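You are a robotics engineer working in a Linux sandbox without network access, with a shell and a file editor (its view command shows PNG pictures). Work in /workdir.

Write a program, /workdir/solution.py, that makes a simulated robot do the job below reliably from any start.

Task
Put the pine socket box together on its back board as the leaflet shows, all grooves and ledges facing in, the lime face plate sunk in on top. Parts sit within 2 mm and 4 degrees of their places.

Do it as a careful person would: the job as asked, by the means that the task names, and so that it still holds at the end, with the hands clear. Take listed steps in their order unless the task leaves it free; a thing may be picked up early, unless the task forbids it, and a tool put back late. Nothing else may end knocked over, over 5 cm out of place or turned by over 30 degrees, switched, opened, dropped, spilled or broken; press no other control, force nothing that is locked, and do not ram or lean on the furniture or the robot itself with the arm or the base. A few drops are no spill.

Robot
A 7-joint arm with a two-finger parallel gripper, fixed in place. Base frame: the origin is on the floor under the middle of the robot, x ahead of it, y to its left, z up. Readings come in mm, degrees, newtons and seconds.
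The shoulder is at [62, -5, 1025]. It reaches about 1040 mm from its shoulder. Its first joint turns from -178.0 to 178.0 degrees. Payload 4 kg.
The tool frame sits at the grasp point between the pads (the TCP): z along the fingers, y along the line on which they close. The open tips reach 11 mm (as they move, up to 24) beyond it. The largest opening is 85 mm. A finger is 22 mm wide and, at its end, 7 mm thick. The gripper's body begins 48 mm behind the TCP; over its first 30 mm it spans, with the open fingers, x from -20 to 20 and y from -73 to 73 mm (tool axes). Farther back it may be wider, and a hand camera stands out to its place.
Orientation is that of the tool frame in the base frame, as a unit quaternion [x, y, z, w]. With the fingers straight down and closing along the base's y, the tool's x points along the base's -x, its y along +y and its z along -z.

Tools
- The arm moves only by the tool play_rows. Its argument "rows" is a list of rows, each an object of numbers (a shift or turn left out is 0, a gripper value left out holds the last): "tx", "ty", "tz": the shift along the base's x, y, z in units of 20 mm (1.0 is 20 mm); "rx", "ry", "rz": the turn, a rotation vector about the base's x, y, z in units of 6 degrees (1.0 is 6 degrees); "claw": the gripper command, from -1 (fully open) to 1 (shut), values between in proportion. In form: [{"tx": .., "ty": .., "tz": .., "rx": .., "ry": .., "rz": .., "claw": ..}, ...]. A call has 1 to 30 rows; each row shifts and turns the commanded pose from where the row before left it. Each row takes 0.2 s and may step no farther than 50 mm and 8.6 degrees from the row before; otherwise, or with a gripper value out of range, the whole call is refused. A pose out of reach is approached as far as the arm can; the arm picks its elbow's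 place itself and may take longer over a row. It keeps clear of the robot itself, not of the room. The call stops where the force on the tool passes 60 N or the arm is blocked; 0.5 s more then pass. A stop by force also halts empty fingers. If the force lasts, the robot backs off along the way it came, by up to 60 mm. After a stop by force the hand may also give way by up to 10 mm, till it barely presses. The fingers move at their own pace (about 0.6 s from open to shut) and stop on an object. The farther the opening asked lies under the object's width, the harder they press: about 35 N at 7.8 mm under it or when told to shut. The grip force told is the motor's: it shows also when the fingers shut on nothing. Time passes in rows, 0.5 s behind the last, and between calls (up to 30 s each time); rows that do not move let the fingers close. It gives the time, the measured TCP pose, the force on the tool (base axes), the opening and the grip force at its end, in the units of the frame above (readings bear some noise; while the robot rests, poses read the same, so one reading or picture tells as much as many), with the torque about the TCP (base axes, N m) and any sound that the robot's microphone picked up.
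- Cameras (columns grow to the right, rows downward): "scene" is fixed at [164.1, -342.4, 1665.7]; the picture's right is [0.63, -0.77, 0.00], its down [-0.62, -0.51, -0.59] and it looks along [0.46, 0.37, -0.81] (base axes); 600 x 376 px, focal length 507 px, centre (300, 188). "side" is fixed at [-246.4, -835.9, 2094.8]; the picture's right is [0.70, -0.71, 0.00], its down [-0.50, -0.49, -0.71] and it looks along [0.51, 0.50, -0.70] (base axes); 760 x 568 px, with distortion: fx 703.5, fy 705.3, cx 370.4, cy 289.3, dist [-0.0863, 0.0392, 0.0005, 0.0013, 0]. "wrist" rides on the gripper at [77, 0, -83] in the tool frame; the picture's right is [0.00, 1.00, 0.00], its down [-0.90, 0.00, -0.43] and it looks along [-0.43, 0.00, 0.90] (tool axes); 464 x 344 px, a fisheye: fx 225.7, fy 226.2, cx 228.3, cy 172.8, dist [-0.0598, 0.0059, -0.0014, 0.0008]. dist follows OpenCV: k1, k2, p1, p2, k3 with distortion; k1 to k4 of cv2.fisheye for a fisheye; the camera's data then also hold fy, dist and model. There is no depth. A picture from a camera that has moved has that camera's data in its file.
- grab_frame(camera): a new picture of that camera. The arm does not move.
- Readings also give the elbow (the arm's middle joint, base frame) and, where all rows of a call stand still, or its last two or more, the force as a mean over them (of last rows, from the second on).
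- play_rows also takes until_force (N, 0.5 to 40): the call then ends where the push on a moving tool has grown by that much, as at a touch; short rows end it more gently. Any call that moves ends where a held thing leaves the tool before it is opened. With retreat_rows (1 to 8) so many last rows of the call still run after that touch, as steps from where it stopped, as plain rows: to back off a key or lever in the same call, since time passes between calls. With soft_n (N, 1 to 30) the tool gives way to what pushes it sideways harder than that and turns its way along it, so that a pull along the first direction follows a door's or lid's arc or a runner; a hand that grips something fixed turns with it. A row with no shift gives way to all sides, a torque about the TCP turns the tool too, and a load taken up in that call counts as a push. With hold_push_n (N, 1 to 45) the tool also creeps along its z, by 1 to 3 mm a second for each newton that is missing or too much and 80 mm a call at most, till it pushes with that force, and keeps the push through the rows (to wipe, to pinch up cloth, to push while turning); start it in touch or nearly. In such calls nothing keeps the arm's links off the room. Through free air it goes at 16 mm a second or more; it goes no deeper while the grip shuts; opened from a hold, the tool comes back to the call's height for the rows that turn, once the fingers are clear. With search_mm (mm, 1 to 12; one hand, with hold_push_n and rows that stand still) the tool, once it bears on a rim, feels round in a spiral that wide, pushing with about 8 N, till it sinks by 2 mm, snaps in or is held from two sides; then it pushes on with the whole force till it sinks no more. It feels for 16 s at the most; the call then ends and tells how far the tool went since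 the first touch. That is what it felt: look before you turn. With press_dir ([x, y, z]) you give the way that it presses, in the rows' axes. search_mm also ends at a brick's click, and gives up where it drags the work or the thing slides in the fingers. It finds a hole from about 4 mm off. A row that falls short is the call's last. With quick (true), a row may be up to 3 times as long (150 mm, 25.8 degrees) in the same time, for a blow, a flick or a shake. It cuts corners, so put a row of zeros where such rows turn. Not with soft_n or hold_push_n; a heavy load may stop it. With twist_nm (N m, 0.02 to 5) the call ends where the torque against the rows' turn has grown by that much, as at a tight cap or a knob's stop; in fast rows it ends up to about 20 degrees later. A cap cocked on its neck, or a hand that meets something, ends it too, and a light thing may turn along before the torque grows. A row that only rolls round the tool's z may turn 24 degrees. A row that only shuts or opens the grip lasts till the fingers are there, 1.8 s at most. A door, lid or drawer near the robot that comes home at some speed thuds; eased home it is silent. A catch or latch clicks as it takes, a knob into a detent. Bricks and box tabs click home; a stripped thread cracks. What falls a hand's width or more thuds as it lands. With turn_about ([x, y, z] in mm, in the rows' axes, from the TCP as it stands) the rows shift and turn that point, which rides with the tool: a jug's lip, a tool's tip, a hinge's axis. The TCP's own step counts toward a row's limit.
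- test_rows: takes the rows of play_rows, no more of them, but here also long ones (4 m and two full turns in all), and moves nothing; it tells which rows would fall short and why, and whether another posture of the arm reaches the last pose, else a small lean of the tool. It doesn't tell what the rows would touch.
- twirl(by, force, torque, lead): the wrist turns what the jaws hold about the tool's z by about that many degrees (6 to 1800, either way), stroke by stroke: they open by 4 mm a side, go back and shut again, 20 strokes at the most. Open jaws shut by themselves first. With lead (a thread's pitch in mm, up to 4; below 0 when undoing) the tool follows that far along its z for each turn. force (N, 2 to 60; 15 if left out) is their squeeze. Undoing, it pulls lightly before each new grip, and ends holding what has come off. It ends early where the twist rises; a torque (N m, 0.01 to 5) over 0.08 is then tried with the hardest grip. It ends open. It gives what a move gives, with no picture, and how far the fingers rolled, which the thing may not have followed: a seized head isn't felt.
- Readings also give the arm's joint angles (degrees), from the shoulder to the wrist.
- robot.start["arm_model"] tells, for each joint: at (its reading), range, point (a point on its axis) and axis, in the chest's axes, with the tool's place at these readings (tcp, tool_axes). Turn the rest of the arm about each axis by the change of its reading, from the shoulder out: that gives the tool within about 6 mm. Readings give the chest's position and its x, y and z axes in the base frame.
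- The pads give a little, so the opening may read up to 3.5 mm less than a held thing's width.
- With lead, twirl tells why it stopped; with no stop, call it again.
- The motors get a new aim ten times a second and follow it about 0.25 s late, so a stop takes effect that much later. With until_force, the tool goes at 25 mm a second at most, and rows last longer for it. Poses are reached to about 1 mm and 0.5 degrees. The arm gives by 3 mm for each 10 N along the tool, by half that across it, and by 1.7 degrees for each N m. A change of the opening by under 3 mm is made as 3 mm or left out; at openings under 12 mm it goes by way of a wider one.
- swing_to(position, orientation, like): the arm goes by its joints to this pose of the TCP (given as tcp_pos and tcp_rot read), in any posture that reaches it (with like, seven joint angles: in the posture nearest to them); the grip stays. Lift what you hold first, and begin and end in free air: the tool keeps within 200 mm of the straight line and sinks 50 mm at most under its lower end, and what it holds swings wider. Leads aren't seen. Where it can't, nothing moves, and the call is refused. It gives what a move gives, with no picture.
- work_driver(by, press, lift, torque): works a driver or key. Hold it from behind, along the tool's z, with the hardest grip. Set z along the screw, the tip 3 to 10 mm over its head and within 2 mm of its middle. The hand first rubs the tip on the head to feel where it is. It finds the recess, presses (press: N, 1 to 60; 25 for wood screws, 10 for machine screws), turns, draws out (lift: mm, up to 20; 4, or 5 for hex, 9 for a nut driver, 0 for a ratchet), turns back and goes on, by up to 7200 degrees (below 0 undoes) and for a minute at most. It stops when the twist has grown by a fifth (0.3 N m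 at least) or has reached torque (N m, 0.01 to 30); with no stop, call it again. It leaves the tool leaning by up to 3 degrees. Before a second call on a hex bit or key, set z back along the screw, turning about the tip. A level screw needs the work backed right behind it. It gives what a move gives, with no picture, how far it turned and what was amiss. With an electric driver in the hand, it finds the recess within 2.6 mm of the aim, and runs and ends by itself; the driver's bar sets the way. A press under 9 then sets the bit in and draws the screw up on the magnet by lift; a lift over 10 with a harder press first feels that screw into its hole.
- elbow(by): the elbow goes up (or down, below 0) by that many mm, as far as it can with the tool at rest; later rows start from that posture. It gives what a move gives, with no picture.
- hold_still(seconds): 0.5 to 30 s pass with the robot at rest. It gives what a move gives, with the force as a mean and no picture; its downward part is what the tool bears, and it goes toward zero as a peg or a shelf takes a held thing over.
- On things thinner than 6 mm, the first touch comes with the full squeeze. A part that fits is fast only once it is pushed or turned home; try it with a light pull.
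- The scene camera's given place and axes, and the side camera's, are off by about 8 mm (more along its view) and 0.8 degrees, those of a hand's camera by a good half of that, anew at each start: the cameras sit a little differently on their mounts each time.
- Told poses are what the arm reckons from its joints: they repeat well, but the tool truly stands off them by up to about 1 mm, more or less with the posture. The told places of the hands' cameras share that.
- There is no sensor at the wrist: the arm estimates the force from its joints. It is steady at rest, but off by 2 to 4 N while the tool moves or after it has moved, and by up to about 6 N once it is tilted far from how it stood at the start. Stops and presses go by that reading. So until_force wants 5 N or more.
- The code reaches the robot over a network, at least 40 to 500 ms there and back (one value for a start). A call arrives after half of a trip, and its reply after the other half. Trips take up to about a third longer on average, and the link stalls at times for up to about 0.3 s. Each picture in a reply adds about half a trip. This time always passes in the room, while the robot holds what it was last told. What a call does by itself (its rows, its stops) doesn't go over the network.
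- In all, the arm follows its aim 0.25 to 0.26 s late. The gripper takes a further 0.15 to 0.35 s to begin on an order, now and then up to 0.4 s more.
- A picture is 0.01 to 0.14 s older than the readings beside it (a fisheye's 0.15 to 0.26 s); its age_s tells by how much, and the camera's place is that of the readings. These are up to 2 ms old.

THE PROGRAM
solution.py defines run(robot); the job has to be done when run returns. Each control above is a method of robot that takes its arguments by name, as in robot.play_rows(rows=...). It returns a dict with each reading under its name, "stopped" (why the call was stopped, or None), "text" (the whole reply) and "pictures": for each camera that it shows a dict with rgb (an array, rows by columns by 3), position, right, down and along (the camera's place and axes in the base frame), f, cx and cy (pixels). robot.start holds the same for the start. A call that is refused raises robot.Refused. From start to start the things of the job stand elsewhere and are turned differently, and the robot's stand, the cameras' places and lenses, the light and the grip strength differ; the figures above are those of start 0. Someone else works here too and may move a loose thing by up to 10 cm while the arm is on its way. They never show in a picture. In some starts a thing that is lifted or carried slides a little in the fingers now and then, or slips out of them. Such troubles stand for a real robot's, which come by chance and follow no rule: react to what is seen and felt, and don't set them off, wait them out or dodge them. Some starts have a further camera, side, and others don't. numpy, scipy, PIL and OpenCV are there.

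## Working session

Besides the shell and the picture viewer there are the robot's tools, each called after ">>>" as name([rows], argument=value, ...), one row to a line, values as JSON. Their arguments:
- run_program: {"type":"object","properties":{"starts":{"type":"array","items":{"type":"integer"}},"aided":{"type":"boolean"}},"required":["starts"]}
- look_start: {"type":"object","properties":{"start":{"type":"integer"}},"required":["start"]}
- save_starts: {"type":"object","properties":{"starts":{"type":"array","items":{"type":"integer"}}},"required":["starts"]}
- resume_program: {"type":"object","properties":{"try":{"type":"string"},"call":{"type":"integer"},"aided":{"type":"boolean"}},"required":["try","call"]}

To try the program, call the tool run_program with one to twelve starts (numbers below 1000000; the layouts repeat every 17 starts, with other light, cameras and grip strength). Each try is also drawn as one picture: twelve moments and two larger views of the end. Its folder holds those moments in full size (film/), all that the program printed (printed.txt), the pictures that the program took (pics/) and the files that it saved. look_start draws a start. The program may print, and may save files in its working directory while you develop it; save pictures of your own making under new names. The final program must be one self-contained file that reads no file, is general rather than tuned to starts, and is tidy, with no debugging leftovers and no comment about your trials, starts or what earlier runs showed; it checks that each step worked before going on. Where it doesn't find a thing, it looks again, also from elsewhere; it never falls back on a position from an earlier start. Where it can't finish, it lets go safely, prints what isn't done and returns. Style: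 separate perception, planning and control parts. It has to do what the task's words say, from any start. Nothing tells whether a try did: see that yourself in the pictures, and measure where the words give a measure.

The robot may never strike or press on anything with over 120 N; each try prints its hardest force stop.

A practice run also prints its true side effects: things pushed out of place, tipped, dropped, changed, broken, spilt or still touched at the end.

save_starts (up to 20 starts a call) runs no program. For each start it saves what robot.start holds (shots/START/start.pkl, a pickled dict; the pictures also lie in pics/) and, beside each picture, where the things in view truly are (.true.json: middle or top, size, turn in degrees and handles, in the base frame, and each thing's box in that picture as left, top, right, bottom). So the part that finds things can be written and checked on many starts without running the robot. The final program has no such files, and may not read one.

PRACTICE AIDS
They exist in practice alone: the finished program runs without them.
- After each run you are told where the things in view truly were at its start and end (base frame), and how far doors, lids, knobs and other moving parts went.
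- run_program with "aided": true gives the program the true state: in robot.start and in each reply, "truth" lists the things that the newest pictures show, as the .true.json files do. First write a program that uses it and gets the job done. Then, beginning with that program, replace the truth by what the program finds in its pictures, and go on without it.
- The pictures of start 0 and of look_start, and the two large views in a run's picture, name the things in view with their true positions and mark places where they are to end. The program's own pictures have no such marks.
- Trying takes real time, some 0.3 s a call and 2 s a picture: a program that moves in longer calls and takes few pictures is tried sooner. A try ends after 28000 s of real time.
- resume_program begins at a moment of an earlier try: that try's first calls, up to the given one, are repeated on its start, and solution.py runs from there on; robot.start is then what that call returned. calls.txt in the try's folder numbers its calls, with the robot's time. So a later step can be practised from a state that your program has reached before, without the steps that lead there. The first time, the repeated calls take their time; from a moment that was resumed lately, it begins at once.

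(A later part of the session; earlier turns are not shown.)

View /workdir/tmp/a.png

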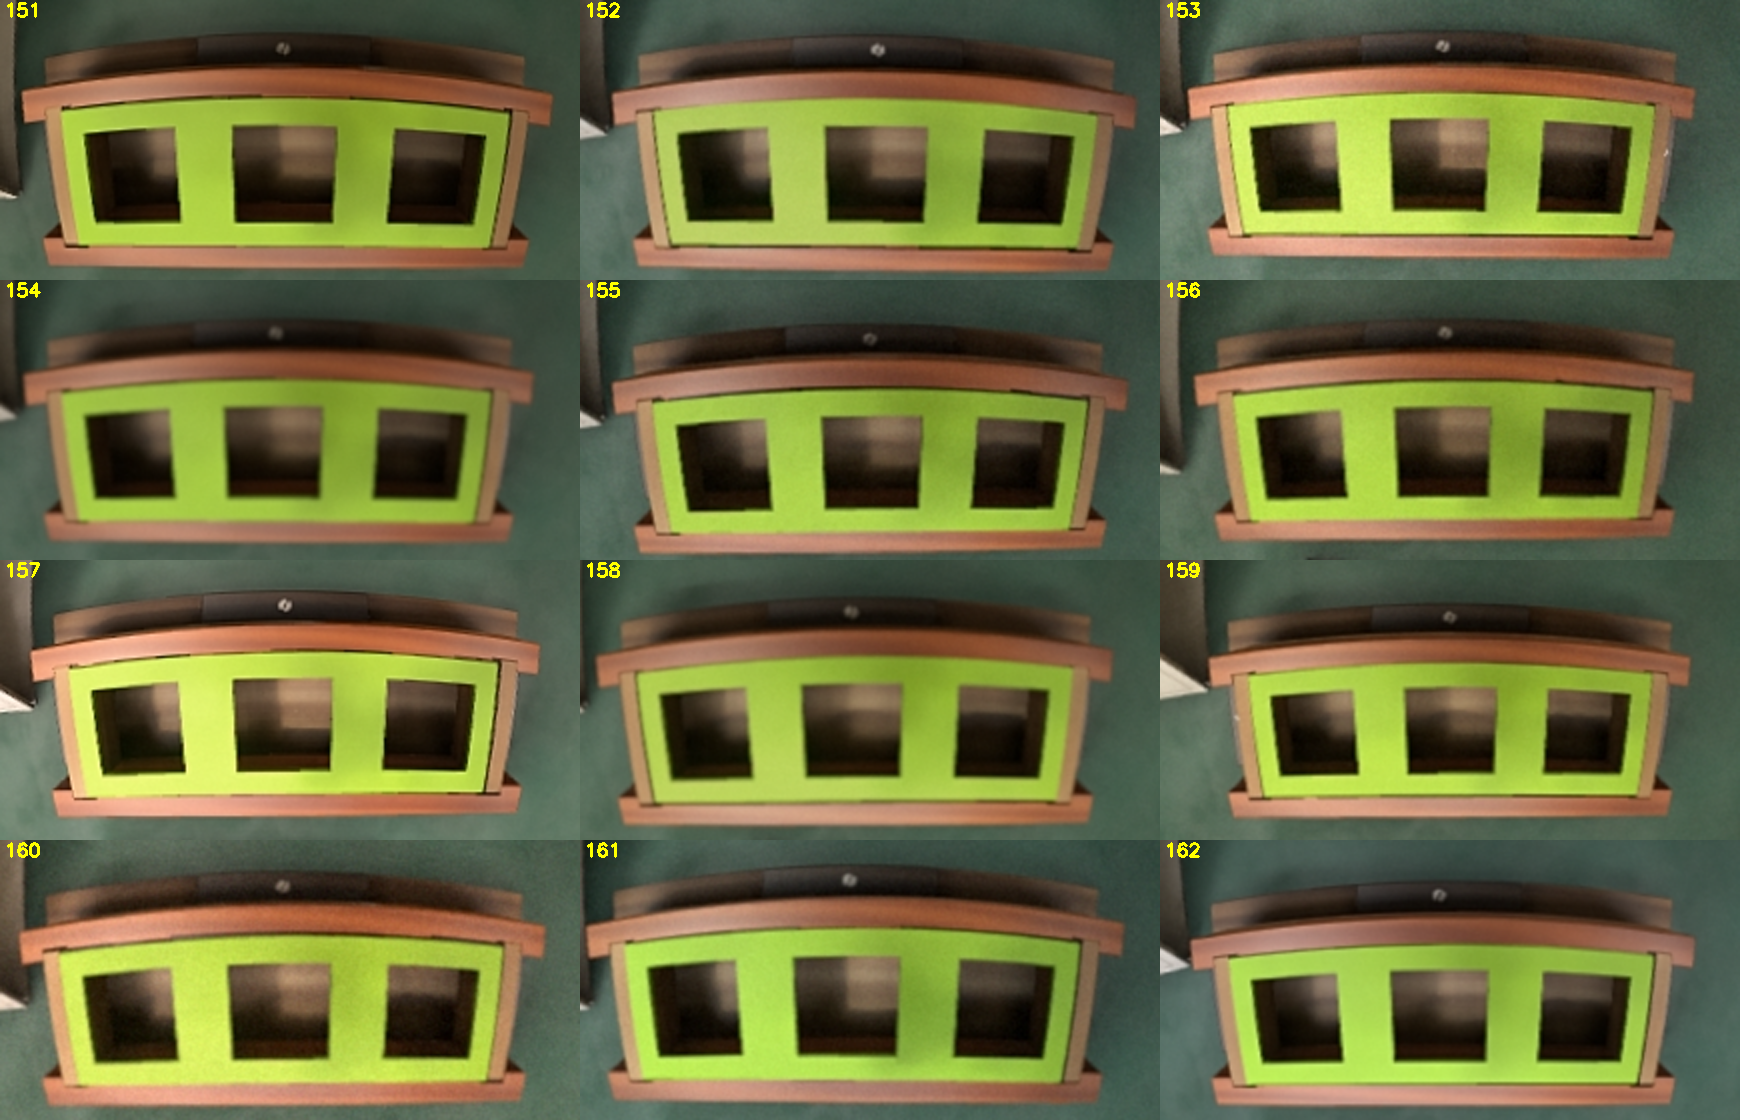

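>>> run_program(starts=[163,164,165,166,167,168,169,170,171,172,173,174])

```text
start 163: the program ran to its end; ended at 815 s after 471 calls; force stops 0; side effects: none; picture: runs/042_start163/film.png
truly, at the start (base frame, mm): long side middle [868.0, 56.0, 760.0], turned -87.0 degrees; end piece middle [584.0, 257.0, 760.0], turned -109.0 degrees; long side middle [634.0, -153.0, 760.0], turned -50.0 degrees; end piece middle [668.0, 268.0, 760.0], turned -106.0 degrees; lime face plate middle [595.0, 393.0, 754.0], turned -93.0 degrees; clip-in switch middle [460.0, -352.0, 750.0], turned -85.0 degrees; clip-in switch middle [460.0, -417.0, 750.0], turned -87.0 degrees; clip-in switch middle [555.0, -352.0, 750.0], turned -93.0 degrees; clip-in switch middle [555.0, -417.0, 750.0], turned -96.0 degrees; blue fuse middle [430.0, -555.0, 753.0], turned -82.0 degrees; clip-in blank middle [650.0, -352.0, 748.0], turned -86.0 degrees; clip-in switch middle [650.0, -417.0, 750.0], turned -90.0 degrees
truly, at the end (base frame, mm): long side middle [753.0, 75.0, 775.0], turned -90.0 degrees; end piece middle [720.0, -18.0, 775.0], turned -90.0 degrees; long side middle [686.0, 75.0, 775.0], turned 90.0 degrees; end piece middle [719.0, 167.0, 775.0], turned 90.0 degrees; lime face plate middle [719.0, 75.0, 794.0], turned -90.0 degrees; back board middle [719.0, 75.0, 749.0], turned -90.0 degrees; dowel block middle [583.0, 63.0, 746.0], turned -114.0 degrees; plate rest middle [595.0, 393.0, 746.0], turned -93.0 degrees; socket box leaflet middle [830.0, 428.0, 873.0], turned -89.0 degrees

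start 164: the program ran to its end; ended at 811 s after 462 calls; force stops 0; side effects: none; picture: runs/042_start164/film.png
truly, at the start (base frame, mm): dowel middle [431.0, 13.0, 759.0], turned -76.0 degrees; dowel middle [440.0, -25.0, 759.0], turned -76.0 degrees; dowel middle [450.0, -64.0, 759.0], turned -76.0 degrees; dowel middle [460.0, -103.0, 759.0], turned -76.0 degrees; long side middle [482.0, -356.0, 760.0], turned 168.0 degrees; end piece middle [422.0, 155.0, 760.0], turned 15.0 degrees; long side middle [534.0, -261.0, 760.0], turned 156.0 degrees; end piece middle [380.0, 68.0, 760.0], turned -169.0 degrees; lime face plate middle [421.0, 328.0, 754.0], turned -102.0 degrees; clip-in switch middle [405.0, -502.0, 750.0], turned -93.0 degrees; clip-in switch middle [310.0, -502.0, 750.0], turned -85.0 degrees; clip-in blank middle [500.0, -502.0, 748.0], turned -86.0 degrees; clip-in switch middle [405.0, -567.0, 750.0], turned -96.0 degrees; clip-in switch middle [310.0, -567.0, 750.0], turned -87.0 degrees; dowel block middle [445.0, -45.0, 746.0], turned -76.0 degrees; clip-in switch middle [500.0, -567.0, 750.0], turned -90.0 degrees
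truly, at the end (base frame, mm): dowel middle [604.0, -134.0, 761.0], turned 15.0 degrees; dowel middle [604.0, -14.0, 761.0], turned 135.0 degrees; dowel middle [538.0, -134.0, 761.0], turned -33.0 degrees; dowel middle [538.0, -14.0, 761.0], turned -157.0 degrees; long side middle [605.0, -73.0, 775.0], turned -90.0 degrees; end piece middle [572.0, 19.0, 775.0], turned 90.0 degrees; long side middle [538.0, -73.0, 775.0], turned 90.0 degrees; end piece middle [572.0, -166.0, 775.0], turned -90.0 degrees; lime face plate middle [572.0, -74.0, 794.0], turned -90.0 degrees; back board middle [571.0, -74.0, 749.0], turned -90.0 degrees; dowel block middle [445.0, -45.0, 746.0], turned -76.0 degrees; socket box leaflet middle [655.0, 289.0, 873.0], turned -92.0 degrees
truly, parts that move: brown carton right top flap turns from 90 (shut) to 0 (open) degrees: -0 at the start, -0 to -0 on the way, -0 at the end

start 165: the program ran to its end; ended at 853 s after 476 calls; force stops 0; side effects: none; picture: runs/042_start165/film.png
truly, at the start (base frame, mm): long side middle [621.0, -290.0, 760.0], turned -176.0 degrees; end piece middle [552.0, -199.0, 760.0], turned 172.0 degrees; long side middle [641.0, -386.0, 760.0], turned -32.0 degrees; end piece middle [566.0, 98.0, 760.0], turned 130.0 degrees; lime face plate middle [564.0, 277.0, 754.0], turned -86.0 degrees; clip-in switch middle [410.0, -552.0, 750.0], turned -85.0 degrees; clip-in switch middle [505.0, -552.0, 750.0], turned -93.0 degrees; clip-in switch middle [410.0, -617.0, 750.0], turned -87.0 degrees; clip-in switch middle [505.0, -617.0, 750.0], turned -96.0 degrees; dowel block middle [510.0, -66.0, 746.0], turned -73.0 degrees; clip-in blank middle [600.0, -552.0, 748.0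], turned -86.0 degrees
truly, at the end (base frame, mm): long side middle [638.0, -125.0, 775.0], turned 90.0 degrees; end piece middle [672.0, -33.0, 775.0], turned 90.0 degrees; long side middle [705.0, -125.0, 775.0], turned -90.0 degrees; end piece middle [672.0, -218.0, 775.0], turned -90.0 degrees; lime face plate middle [672.0, -124.0, 794.0], turned -90.0 degrees; back board middle [671.0, -125.0, 749.0], turned -90.0 degrees; dowel block middle [510.0, -66.0, 746.0], turned -73.0 degrees; socket box leaflet middle [753.0, 229.0, 873.0], turned -98.0 degrees
truly, parts that move: brown carton right top flap turns from 90 (shut) to 0 (open) degrees: -0 at the start, -0 to -0 on the way, -0 at the end

start 166: the program ran to its end; ended at 1039 s after 536 calls; force stops 0; side effects: none; picture: runs/042_start166/film.png
truly, at the start (base frame, mm): dowel middle [583.0, -28.0, 759.0], turned -107.0 degrees; dowel middle [571.0, -66.0, 759.0], turned -107.0 degrees; dowel middle [560.0, -104.0, 759.0], turned -107.0 degrees; dowel middle [548.0, -143.0, 759.0], turned -107.0 degrees; long side middle [774.0, -290.0, 760.0], turned 174.0 degrees; end piece middle [630.0, 44.0, 760.0], turned 176.0 degrees; long side middle [629.0, -392.0, 760.0], turned -28.0 degrees; end piece middle [556.0, 80.0, 760.0], turned -85.0 degrees; lime face plate middle [602.0, 262.0, 754.0], turned -70.0 degrees; dowel block middle [566.0, -85.0, 746.0], turned -107.0 degrees; back board middle [720.0, -75.0, 749.0], turned -90.0 degrees; clip-in switch middle [555.0, -502.0, 750.0], turned -93.0 degrees; clip-in switch middle [460.0, -502.0, 750.0], turned -85.0 degrees
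truly, at the end (base frame, mm): dowel middle [755.0, -134.0, 761.0], turned 15.0 degrees; dowel middle [755.0, -14.0, 761.0], turned 45.0 degrees; dowel middle [688.0, -134.0, 761.0], turned -45.0 degrees; dowel middle [688.0, -14.0, 761.0], turned -165.0 degrees; long side middle [689.0, -74.0, 775.0], turned 90.0 degrees; end piece middle [722.0, 18.0, 775.0], turned 90.0 degrees; long side middle [755.0, -74.0, 775.0], turned -90.0 degrees; end piece middle [722.0, -166.0, 775.0], turned -90.0 degrees; lime face plate middle [722.0, -74.0, 794.0], turned -90.0 degrees; back board middle [721.0, -74.0, 749.0], turned -90.0 degrees; dowel block middle [566.0, -84.0, 746.0], turned -107.0 degrees; socket box leaflet middle [818.0, 285.0, 873.0], turned -95.0 degrees; plate rest middle [602.0, 262.0, 746.0], turned -70.0 degrees
truly, parts that move: brown carton right top flap turns from 90 (shut) to 0 (open) degrees: -0 at the start, -0 to -0 on the way, -0 at the end
Trying again: the dowel has left the fingers.
Trying again: the long side has left the fingers.

start 167: the program ran to its end; ended at 878 s after 523 calls; force stops 0; side effects: none; picture: runs/042_start167/film.png
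truly, at the start (base frame, mm): dowel middle [497.0, 50.0, 759.0], turned -100.0 degrees; dowel middle [490.0, 10.0, 759.0], turned -100.0 degrees; dowel middle [483.0, -29.0, 759.0], turned -100.0 degrees; dowel middle [476.0, -69.0, 759.0], turned -100.0 degrees; long side middle [532.0, -187.0, 760.0], turned -18.0 degrees; end piece middle [445.0, 351.0, 760.0], turned -139.0 degrees; long side middle [574.0, -298.0, 760.0], turned -27.0 degrees; end piece middle [450.0, 130.0, 760.0], turned -24.0 degrees; lime face plate middle [547.0, 332.0, 754.0], turned -73.0 degrees; dowel block middle [486.0, -10.0, 746.0], turned -100.0 degrees; back board middle [620.0, 25.0, 749.0], turned -90.0 degrees; clip-in blank middle [550.0, -402.0, 748.0], turned -86.0 degrees; clip-in switch middle [455.0, -402.0, 750.0], turned -93.0 degrees; clip-in switch middle [360.0, -402.0, 750.0], turned -85.0 degrees; clip-in switch middle [550.0, -467.0, 750.0], turned -90.0 degrees; clip-in switch middle [455.0, -467.0, 750.0], turned -96.0 degrees
truly, at the end (base frame, mm): dowel middle [654.0, -33.0, 761.0], turned 16.0 degrees; dowel middle [654.0, 87.0, 761.0], turned 164.0 degrees; dowel middle [587.0, -33.0, 761.0], turned -45.0 degrees; dowel middle [588.0, 87.0, 761.0], turned -135.0 degrees; long side middle [588.0, 27.0, 775.0], turned 90.0 degrees; end piece middle [621.0, -65.0, 775.0], turned -90.0 degrees; long side middle [654.0, 27.0, 775.0], turned -90.0 degrees; end piece middle [621.0, 119.0, 775.0], turned 90.0 degrees; lime face plate middle [622.0, 27.0, 794.0], turned -90.0 degrees; back board middle [621.0, 26.0, 749.0], turned -90.0 degrees; dowel block middle [486.0, -9.0, 746.0], turned -100.0 degrees; plate rest middle [547.0, 332.0, 746.0], turned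 -73.0 degrees; socket box leaflet middle [731.0, 385.0, 873.0], turned -90.0 degrees
truly, parts that move: brown carton right top flap turns from 90 (shut) to 0 (open) degrees: -0 at the start, -0 to -0 on the way, -0 at the end

start 168: the program ran to its end; ended at 854 s after 504 calls; force stops 0; side effects: none; picture: runs/042_start168/film.png
truly, at the start (base frame, mm): long side middle [669.0, -329.0, 760.0], turned -5.0 degrees; end piece middle [502.0, 79.0, 760.0], turned -8.0 degrees; long side middle [517.0, -409.0, 760.0], turned -20.0 degrees; end piece middle [463.0, 170.0, 760.0], turned -59.0 degrees; lime face plate middle [545.0, 270.0, 754.0], turned -92.0 degrees; dowel block middle [497.0, -183.0, 746.0], turned -74.0 degrees; back board middle [620.0, -125.0, 749.0], turned -90.0 degrees; clip-in switch middle [455.0, -552.0, 750.0], turned -93.0 degrees; clip-in blank middle [550.0, -552.0, 748.0], turned -86.0 degrees; clip-in switch middle [360.0, -552.0, 750.0], turned -85.0 degrees
truly, at the end (base frame, mm): long side middle [655.0, -124.0, 775.0], turned -90.0 degrees; end piece middle [622.0, -32.0, 775.0], turned 90.0 degrees; long side middle [588.0, -124.0, 775.0], turned 90.0 degrees; end piece middle [623.0, -217.0, 775.0], turned -90.0 degrees; lime face plate middle [621.0, -123.0, 794.0], turned 90.0 degrees; back board middle [621.0, -124.0, 749.0], turned -90.0 degrees; dowel block middle [497.0, -183.0, 746.0], turned -74.0 degrees; socket box leaflet middle [710.0, 231.0, 873.0], turned -94.0 degrees; plate rest middle [545.0, 270.0, 746.0], turned -92.0 degrees
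truly, parts that move: brown carton right top flap turns from 90 (shut) to 0 (open) degrees: -0 at the start, -0 to -0 on the way, -0 at the end

start 169: the program ran to its end; ended at 1767 s after 1034 calls; force stops 0; side effects: none; picture: runs/042_start169/film.png
truly, at the start (base frame, mm): dowel middle [492.0, -10.0, 759.0], turned -79.0 degrees; dowel middle [500.0, -49.0, 759.0], turned -79.0 degrees; dowel middle [507.0, -88.0, 759.0], turned -79.0 degrees; dowel middle [515.0, -127.0, 759.0], turned -79.0 degrees; long side middle [608.0, -199.0, 760.0], turned 177.0 degrees; end piece middle [577.0, 100.0, 760.0], turned -175.0 degrees; long side middle [633.0, -318.0, 760.0], turned 28.0 degrees; end piece middle [584.0, -25.0, 760.0], turned -155.0 degrees; lime face plate middle [603.0, 273.0, 754.0], turned -81.0 degrees; plate rest middle [603.0, 273.0, 746.0], turned -81.0 degrees; dowel block middle [503.0, -68.0, 746.0], turned -79.0 degrees; back board middle [670.0, -25.0, 749.0], turned -90.0 degrees
truly, at the end (base frame, mm): dowel middle [704.0, -83.0, 761.0], turned 45.0 degrees; dowel middle [704.0, 37.0, 761.0], turned 135.0 degrees; dowel middle [638.0, -84.0, 761.0], turned -47.0 degrees; dowel middle [638.0, 36.0, 761.0], turned -136.0 degrees; long side middle [705.0, -23.0, 775.0], turned -90.0 degrees; end piece middle [671.0, 69.0, 775.0], turned 90.0 degrees; long side middle [638.0, -23.0, 775.0], turned 90.0 degrees; end piece middle [672.0, -116.0, 775.0], turned -90.0 degrees; lime face plate middle [672.0, -24.0, 794.0], turned -90.0 degrees; back board middle [671.0, -24.0, 749.0], turned -90.0 degrees; dowel block middle [503.0, -68.0, 746.0], turned -79.0 degrees; plate rest middle [603.0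, 273.0, 746.0], turned -81.0 degrees; socket box leaflet middle [781.0, 335.0, 873.0], turned -90.0 degrees
truly, parts that move: brown carton right top flap turns from 90 (shut) to 0 (open) degrees: -0 at the start, -0 to -0 on the way, -0 at the end
Trying again: the dowel has left the fingers.
Trying again: the dowel has left the fingers.
Trying again: the dowel has left the fingers.
Trying again: the dowel does not go in.
Trying again: the long side has left the fingers.
Trying again: the face plate has left the fingers.
Trying again: the face plate has left the fingers.

start 170: the program ran to its end; ended at 962 s after 557 calls; force stops 0; side effects: none; picture: runs/042_start170/film.png
truly, at the start (base frame, mm): dowel middle [511.0, 25.0, 759.0], turned -95.0 degrees; dowel middle [507.0, -15.0, 759.0], turned -95.0 degrees; dowel middle [504.0, -55.0, 759.0], turned -95.0 degrees; dowel middle [501.0, -95.0, 759.0], turned -95.0 degrees; long side middle [597.0, -190.0, 760.0], turned 166.0 degrees; end piece middle [495.0, 217.0, 760.0], turned 52.0 degrees; long side middle [692.0, -267.0, 760.0], turned 7.0 degrees; end piece middle [647.0, 363.0, 760.0], turned -159.0 degrees; lime face plate middle [580.0, 345.0, 754.0], turned -90.0 degrees; dowel block middle [506.0, -35.0, 746.0], turned -95.0 degrees; back board middle [670.0, -25.0, 749.0], turned -90.0 degrees
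truly, at the end (base frame, mm): dowel middle [703.0, -86.0, 761.0], turned 26.0 degrees; dowel middle [704.0, 34.0, 761.0], turned 75.0 degrees; dowel middle [637.0, -86.0, 761.0], turned -45.0 degrees; dowel middle [637.0, 34.0, 761.0], turned 104.0 degrees; long side middle [637.0, -26.0, 775.0], turned 90.0 degrees; end piece middle [671.0, 66.0, 775.0], turned 89.0 degrees; long side middle [704.0, -26.0, 775.0], turned -90.0 degrees; end piece middle [670.0, -118.0, 775.0], turned -90.0 degrees; lime face plate middle [671.0, -26.0, 794.0], turned -90.0 degrees; back board middle [670.0, -26.0, 749.0], turned -90.0 degrees; dowel block middle [506.0, -35.0, 746.0], turned -94.0 degrees; clip-in blank middle [600.0, -452.0, 748.0], turned -86.0 degrees; clip-in switch middle [505.0, -452.0, 750.0], turned -93.0 degrees
truly, parts that move: brown carton right top flap turns from 90 (shut) to 0 (open) degrees: -0 at the start, -0 to -0 on the way, -0 at the end
Trying again: the dowel has left the fingers.
Trying again: the dowel has left the fingers.

start 171: the program ran to its end; ended at 878 s after 499 calls; force stops 0; side effects: none; picture: runs/042_start171/film.png
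truly, at the start (base frame, mm): dowel middle [453.0, 77.0, 759.0], turned -92.0 degrees; dowel middle [451.0, 37.0, 759.0], turned -92.0 degrees; dowel middle [450.0, -3.0, 759.0], turned -92.0 degrees; dowel middle [448.0, -43.0, 759.0], turned -92.0 degrees; long side middle [593.0, -225.0, 760.0], turned 12.0 degrees; end piece middle [393.0, 166.0, 760.0], turned 29.0 degrees; long side middle [567.0, -342.0, 760.0], turned 146.0 degrees; end piece middle [388.0, -84.0, 760.0], turned 163.0 degrees; lime face plate middle [434.0, 366.0, 754.0], turned -90.0 degrees; dowel block middle [451.0, 17.0, 746.0], turned -92.0 degrees; back board middle [570.0, -25.0, 749.0], turned -90.0 degrees; socket box leaflet middle [681.0, 335.0, 873.0], turned -90.0 degrees; plate rest middle [434.0, 366.0, 746.0], turned -90.0 degrees
truly, at the end (base frame, mm): dowel middle [604.0, -84.0, 761.0], turned 30.0 degrees; dowel middle [604.0, 36.0, 761.0], turned 157.0 degrees; dowel middle [538.0, -84.0, 761.0], turned 14.0 degrees; dowel middle [538.0, 36.0, 761.0], turned -165.0 degrees; long side middle [604.0, -25.0, 775.0], turned -90.0 degrees; end piece middle [571.0, -117.0, 775.0], turned -90.0 degrees; long side middle [538.0, -24.0, 775.0], turned 90.0 degrees; end piece middle [571.0, 68.0, 775.0], turned 90.0 degrees; lime face plate middle [572.0, -25.0, 794.0], turned -90.0 degrees; back board middle [571.0, -24.0, 749.0], turned -90.0 degrees; dowel block middle [451.0, 17.0, 746.0], turned -92.0 degrees; clip-in blank middle [500.0, -452.0, 748.0], turned -86.0 degrees; clip-in switch middle [405.0, -452.0, 750.0], turned -93.0 degrees
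truly, parts that move: brown carton right top flap turns from 90 (shut) to 0 (open) degrees: -0 at the start, -0 to -0 on the way, -0 at the end
Trying again: the dowel has left the fingers.

start 172: the program ran to its end; ended at 1049 s after 576 calls; force stops 0; side effects: none; picture: runs/042_start172/film.png
truly, at the start (base frame, mm): long side middle [714.0, -152.0, 760.0], turned -166.0 degrees; end piece middle [568.0, 185.0, 760.0], turned -106.0 degrees; long side middle [692.0, -288.0, 760.0], turned 172.0 degrees; end piece middle [699.0, 374.0, 760.0], turned 4.0 degrees; lime face plate middle [572.0, 335.0, 754.0], turned -88.0 degrees; dowel block middle [558.0, 50.0, 746.0], turned -74.0 degrees; back board middle [720.0, 25.0, 749.0], turned -90.0 degrees; plate rest middle [572.0, 335.0, 746.0], turned -88.0 degrees
truly, at the end (base frame, mm): long side middle [686.0, 26.0, 775.0], turned 90.0 degrees; end piece middle [720.0, 119.0, 775.0], turned 90.0 degrees; long side middle [753.0, 26.0, 775.0], turned -90.0 degrees; end piece middle [720.0, -66.0, 775.0], turned -90.0 degrees; lime face plate middle [720.0, 25.0, 794.0], turned -90.0 degrees; back board middle [720.0, 26.0, 749.0], turned -89.0 degrees; dowel block middle [558.0, 50.0, 746.0], turned -74.0 degrees; plate rest middle [572.0, 335.0, 746.0], turned -88.0 degrees; socket box leaflet middle [831.0, 385.0, 873.0], turned -90.0 degrees
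Trying again: the dowel has left the fingers.
Trying again: the dowel has left the fingers.

start 173: the program ran to its end; ended at 837 s after 463 calls; force stops 0; side effects: none; picture: runs/042_start173/film.png
truly, at the start (base frame, mm): dowel middle [518.0, 193.0, 759.0], turned -100.0 degrees; dowel middle [511.0, 153.0, 759.0], turned -100.0 degrees; dowel middle [504.0, 114.0, 759.0], turned -100.0 degrees; dowel middle [497.0, 75.0, 759.0], turned -100.0 degrees; long side middle [618.0, -107.0, 760.0], turned -3.0 degrees; end piece middle [448.0, 215.0, 760.0], turned 170.0 degrees; long side middle [706.0, -168.0, 760.0], turned 177.0 degrees; end piece middle [460.0, -30.0, 760.0], turned 118.0 degrees; lime face plate middle [515.0, 503.0, 754.0], turned -62.0 degrees; clip-in switch middle [455.0, -302.0, 750.0], turned -93.0 degrees; clip-in blank middle [550.0, -302.0, 748.0], turned -86.0 degrees; clip-in switch middle [360.0, -302.0, 750.0], turned -85.0 degrees; clip-in switch middle [550.0, -367.0, 750.0], turned -90.0 degrees; clip-in switch middle [455.0, -367.0, 750.0], turned -96.0 degrees; clip-in switch middle [360.0, -367.0, 750.0], turned -87.0 degrees; dowel block middle [508.0, 134.0, 746.0], turned -100.0 degrees
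truly, at the end (base frame, mm): dowel middle [653.0, 66.0, 761.0], turned 29.0 degrees; dowel middle [654.0, 186.0, 761.0], turned 148.0 degrees; dowel middle [587.0, 66.0, 761.0], turned -46.0 degrees; dowel middle [588.0, 186.0, 761.0], turned 148.0 degrees; long side middle [587.0, 126.0, 775.0], turned 90.0 degrees; end piece middle [620.0, 34.0, 775.0], turned -90.0 degrees; long side middle [654.0, 126.0, 775.0], turned -90.0 degrees; end piece middle [621.0, 218.0, 775.0], turned 90.0 degrees; lime face plate middle [620.0, 126.0, 794.0], turned -90.0 degrees; back board middle [621.0, 126.0, 749.0], turned -90.0 degrees; dowel block middle [508.0, 134.0, 746.0], turned -100.0 degrees; socket box leaflet middle [710.0, 487.0, 873.0], turned -94.0 degrees; plate rest middle [515.0, 503.0, 746.0], turned -62.0 degrees

start 174: the program ran to its end; ended at 939 s after 514 calls; force stops 0; side effects: none; picture: runs/042_start174/film.png
truly, at the start (base frame, mm): dowel middle [564.0, 114.0, 759.0], turned -90.0 degrees; dowel middle [564.0, 74.0, 759.0], turned -90.0 degrees; long side middle [654.0, -169.0, 760.0], turned -15.0 degrees; end piece middle [494.0, -58.0, 760.0], turned -7.0 degrees; long side middle [719.0, -242.0, 760.0], turned 2.0 degrees; end piece middle [489.0, 304.0, 760.0], turned -1.0 degrees; lime face plate middle [579.0, 376.0, 754.0], turned -84.0 degrees; dowel block middle [564.0, 54.0, 746.0], turned -90.0 degrees; back board middle [670.0, 25.0, 749.0], turned -90.0 degrees; clip-in switch middle [505.0, -402.0, 750.0], turned -93.0 degrees; clip-in blank middle [600.0, -402.0, 748.0], turned -86.0 degrees; clip-in switch middle [410.0, -402.0, 750.0], turned -85.0 degrees; clip-in switch middle [505.0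, -467.0, 750.0], turned -96.0 degrees; clip-in switch middle [600.0, -467.0, 750.0], turned -90.0 degrees; clip-in switch middle [410.0, -467.0, 750.0], turned -87.0 degrees
truly, at the end (base frame, mm): long side middle [705.0, 26.0, 775.0], turned -90.0 degrees; end piece middle [672.0, 118.0, 775.0], turned 90.0 degrees; long side middle [638.0, 26.0, 775.0], turned 90.0 degrees; end piece middle [672.0, -66.0, 775.0], turned -90.0 degrees; lime face plate middle [672.0, 26.0, 794.0], turned -90.0 degrees; back board middle [671.0, 25.0, 749.0], turned -90.0 degrees; dowel block middle [564.0, 54.0, 746.0], turned -90.0 degrees; socket box leaflet middle [780.0, 374.0, 873.0], turned -93.0 degrees; plate rest middle [579.0, 376.0, 746.0], turned -84.0 degrees
truly, parts that move: brown carton right top flap turns from 90 (shut) to 0 (open) degrees: -0 at the start, -0 to -0 on the way, -0 at the end
```

```bash
cd /workdir && cmp solution.py runs/042_start169/solution.py && cmp solution.py runs/041_start151/solution.py && echo same-file && rm -rf src_042 && cp -r src src_042 && grep -c . runs/04[12]_start*/printed.txt | grep -v ':0' && cat runs/04[12]_start*/printed.txt | sort | uniq -c && grep -nE "open\(|truth|pickle|json|imwrite|imread|CHAOS" solution.py; python3 - <<'E'
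import numpy as np, glob, cv2
R={163:([719,75],[686,75],[753,75],[720,-18],[719,167],[719,75],[]),
164:([571,-74],[538,-73],[605,-73],[572,-166],[572,19],[572,-74],[[604,-134],[604,-14],[538,-134],[538,-14]]),
165:([671,-125],[638,-125],[705,-125],[672,-218],[672,-33],[672,-124],[]),
166:([721,-74],[689,-74],[755,-74],[722,-166],[722,18],[722,-74],[[755,-134],[755,-14],[688,-134],[688,-14]]),
167:([621,26],[588,27],[654,27],[621,-65],[621,119],[622,27],[[654,-33],[654,87],[587,-33],[588,87]]),
168:([621,-124],[588,-124],[655,-124],[623,-217],[622,-32],[621,-123],[]),
169:([671,-24],[638,-23],[705,-23],[672,-116],[671,69],[672,-24],[[704,-83],[704,37],[638,-84],[638,36]]),
170:([670,-26],[637,-26],[704,-26],[670,-118],[671,66],[671,-26],[[703,-86],[704,34],[637,-86],[637,34]]),
171:([571,-24],[538,-24],[604,-25],[571,-117],[571,68],[572,-25],[[604,-84],[604,36],[538,-84],[538,36]]),
172:([720,26],[686,26],[753,26],[720,-66],[720,119],[720,25],[]),
173:([621,126],[587,126],[654,126],[620,34],[621,218],[620,126],[[653,66],[654,186],[587,66],[588,186]]),
174:([671,25],[638,26],[705,26],[672,-66],[672,118],[672,26],[])}
N=np.array([[-33,0],[33,0],[0,-92],[0,92],[0,0]])
for s,(b,*p,d) in R.items(): print(s,np.linalg.norm(np.array(p,float)-b-N,axis=1).round(1))
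ims=[]
for s in range(163,175):
    f=sorted(glob.glob(f'runs/042_start{s}/pics/*wrist*.png'),key=lambda p:int(p.split('/')[-1].split('_')[0]))[-1]
    im=cv2.imread(f)[45:235,70:390]; im=cv2.resize(im,None,fx=1.4,fy=1.4,interpolation=cv2.INTER_CUBIC)
    cv2.putText(im,str(s),(4,16),0,0.6,(0,255,255),2); ims.append(im)
cv2.imwrite('tmp/a.png',np.vstack([np.hstack(ims[i:i+4]) for i in (0,4,8)]))
E
```

```text
same-file
runs/041_start154/printed.txt:1
runs/041_start158/printed.txt:3
runs/041_start160/printed.txt:2
runs/042_start166/printed.txt:2
runs/042_start169/printed.txt:7
runs/042_start170/printed.txt:2
runs/042_start171/printed.txt:1
runs/042_start172/printed.txt:2
      1 Trying again: the dowel does not go in.
     12 Trying again: the dowel has left the fingers.
      3 Trying again: the face plate has left the fingers.
      4 Trying again: the long side has left the fingers.
163 [0.  1.  1.4 0.  0. ]
164 [1.  1.4 1.  1.4 1. ]
165 [0.  1.  1.4 1.  1.4]
166 [1. 1. 1. 1. 1.]
167 [1.  1.  1.  1.  1.4]
168 [0.  1.  2.2 1.  1. ]
169 [1.  1.4 1.  1.  1. ]
170 [0. 1. 0. 1. 1.]
171 [0.  1.  1.  0.  1.4]
172 [1. 0. 0. 1. 1.]
173 [1. 0. 1. 0. 1.]
174 [1.  1.4 1.4 1.4 1.4]
```

View /workdir/tmp/a.png

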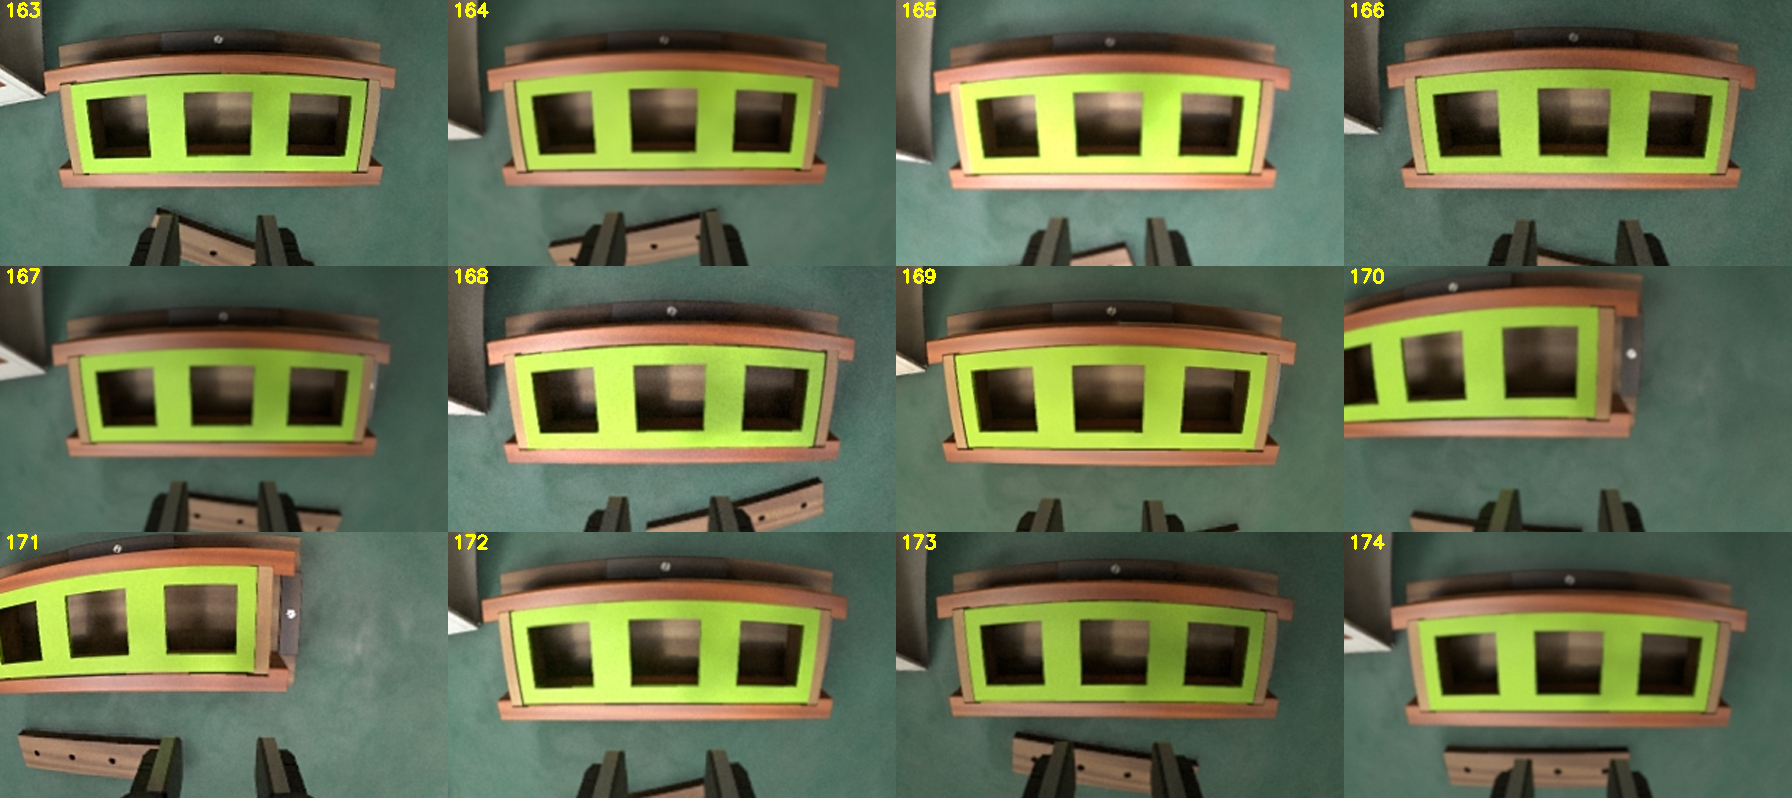

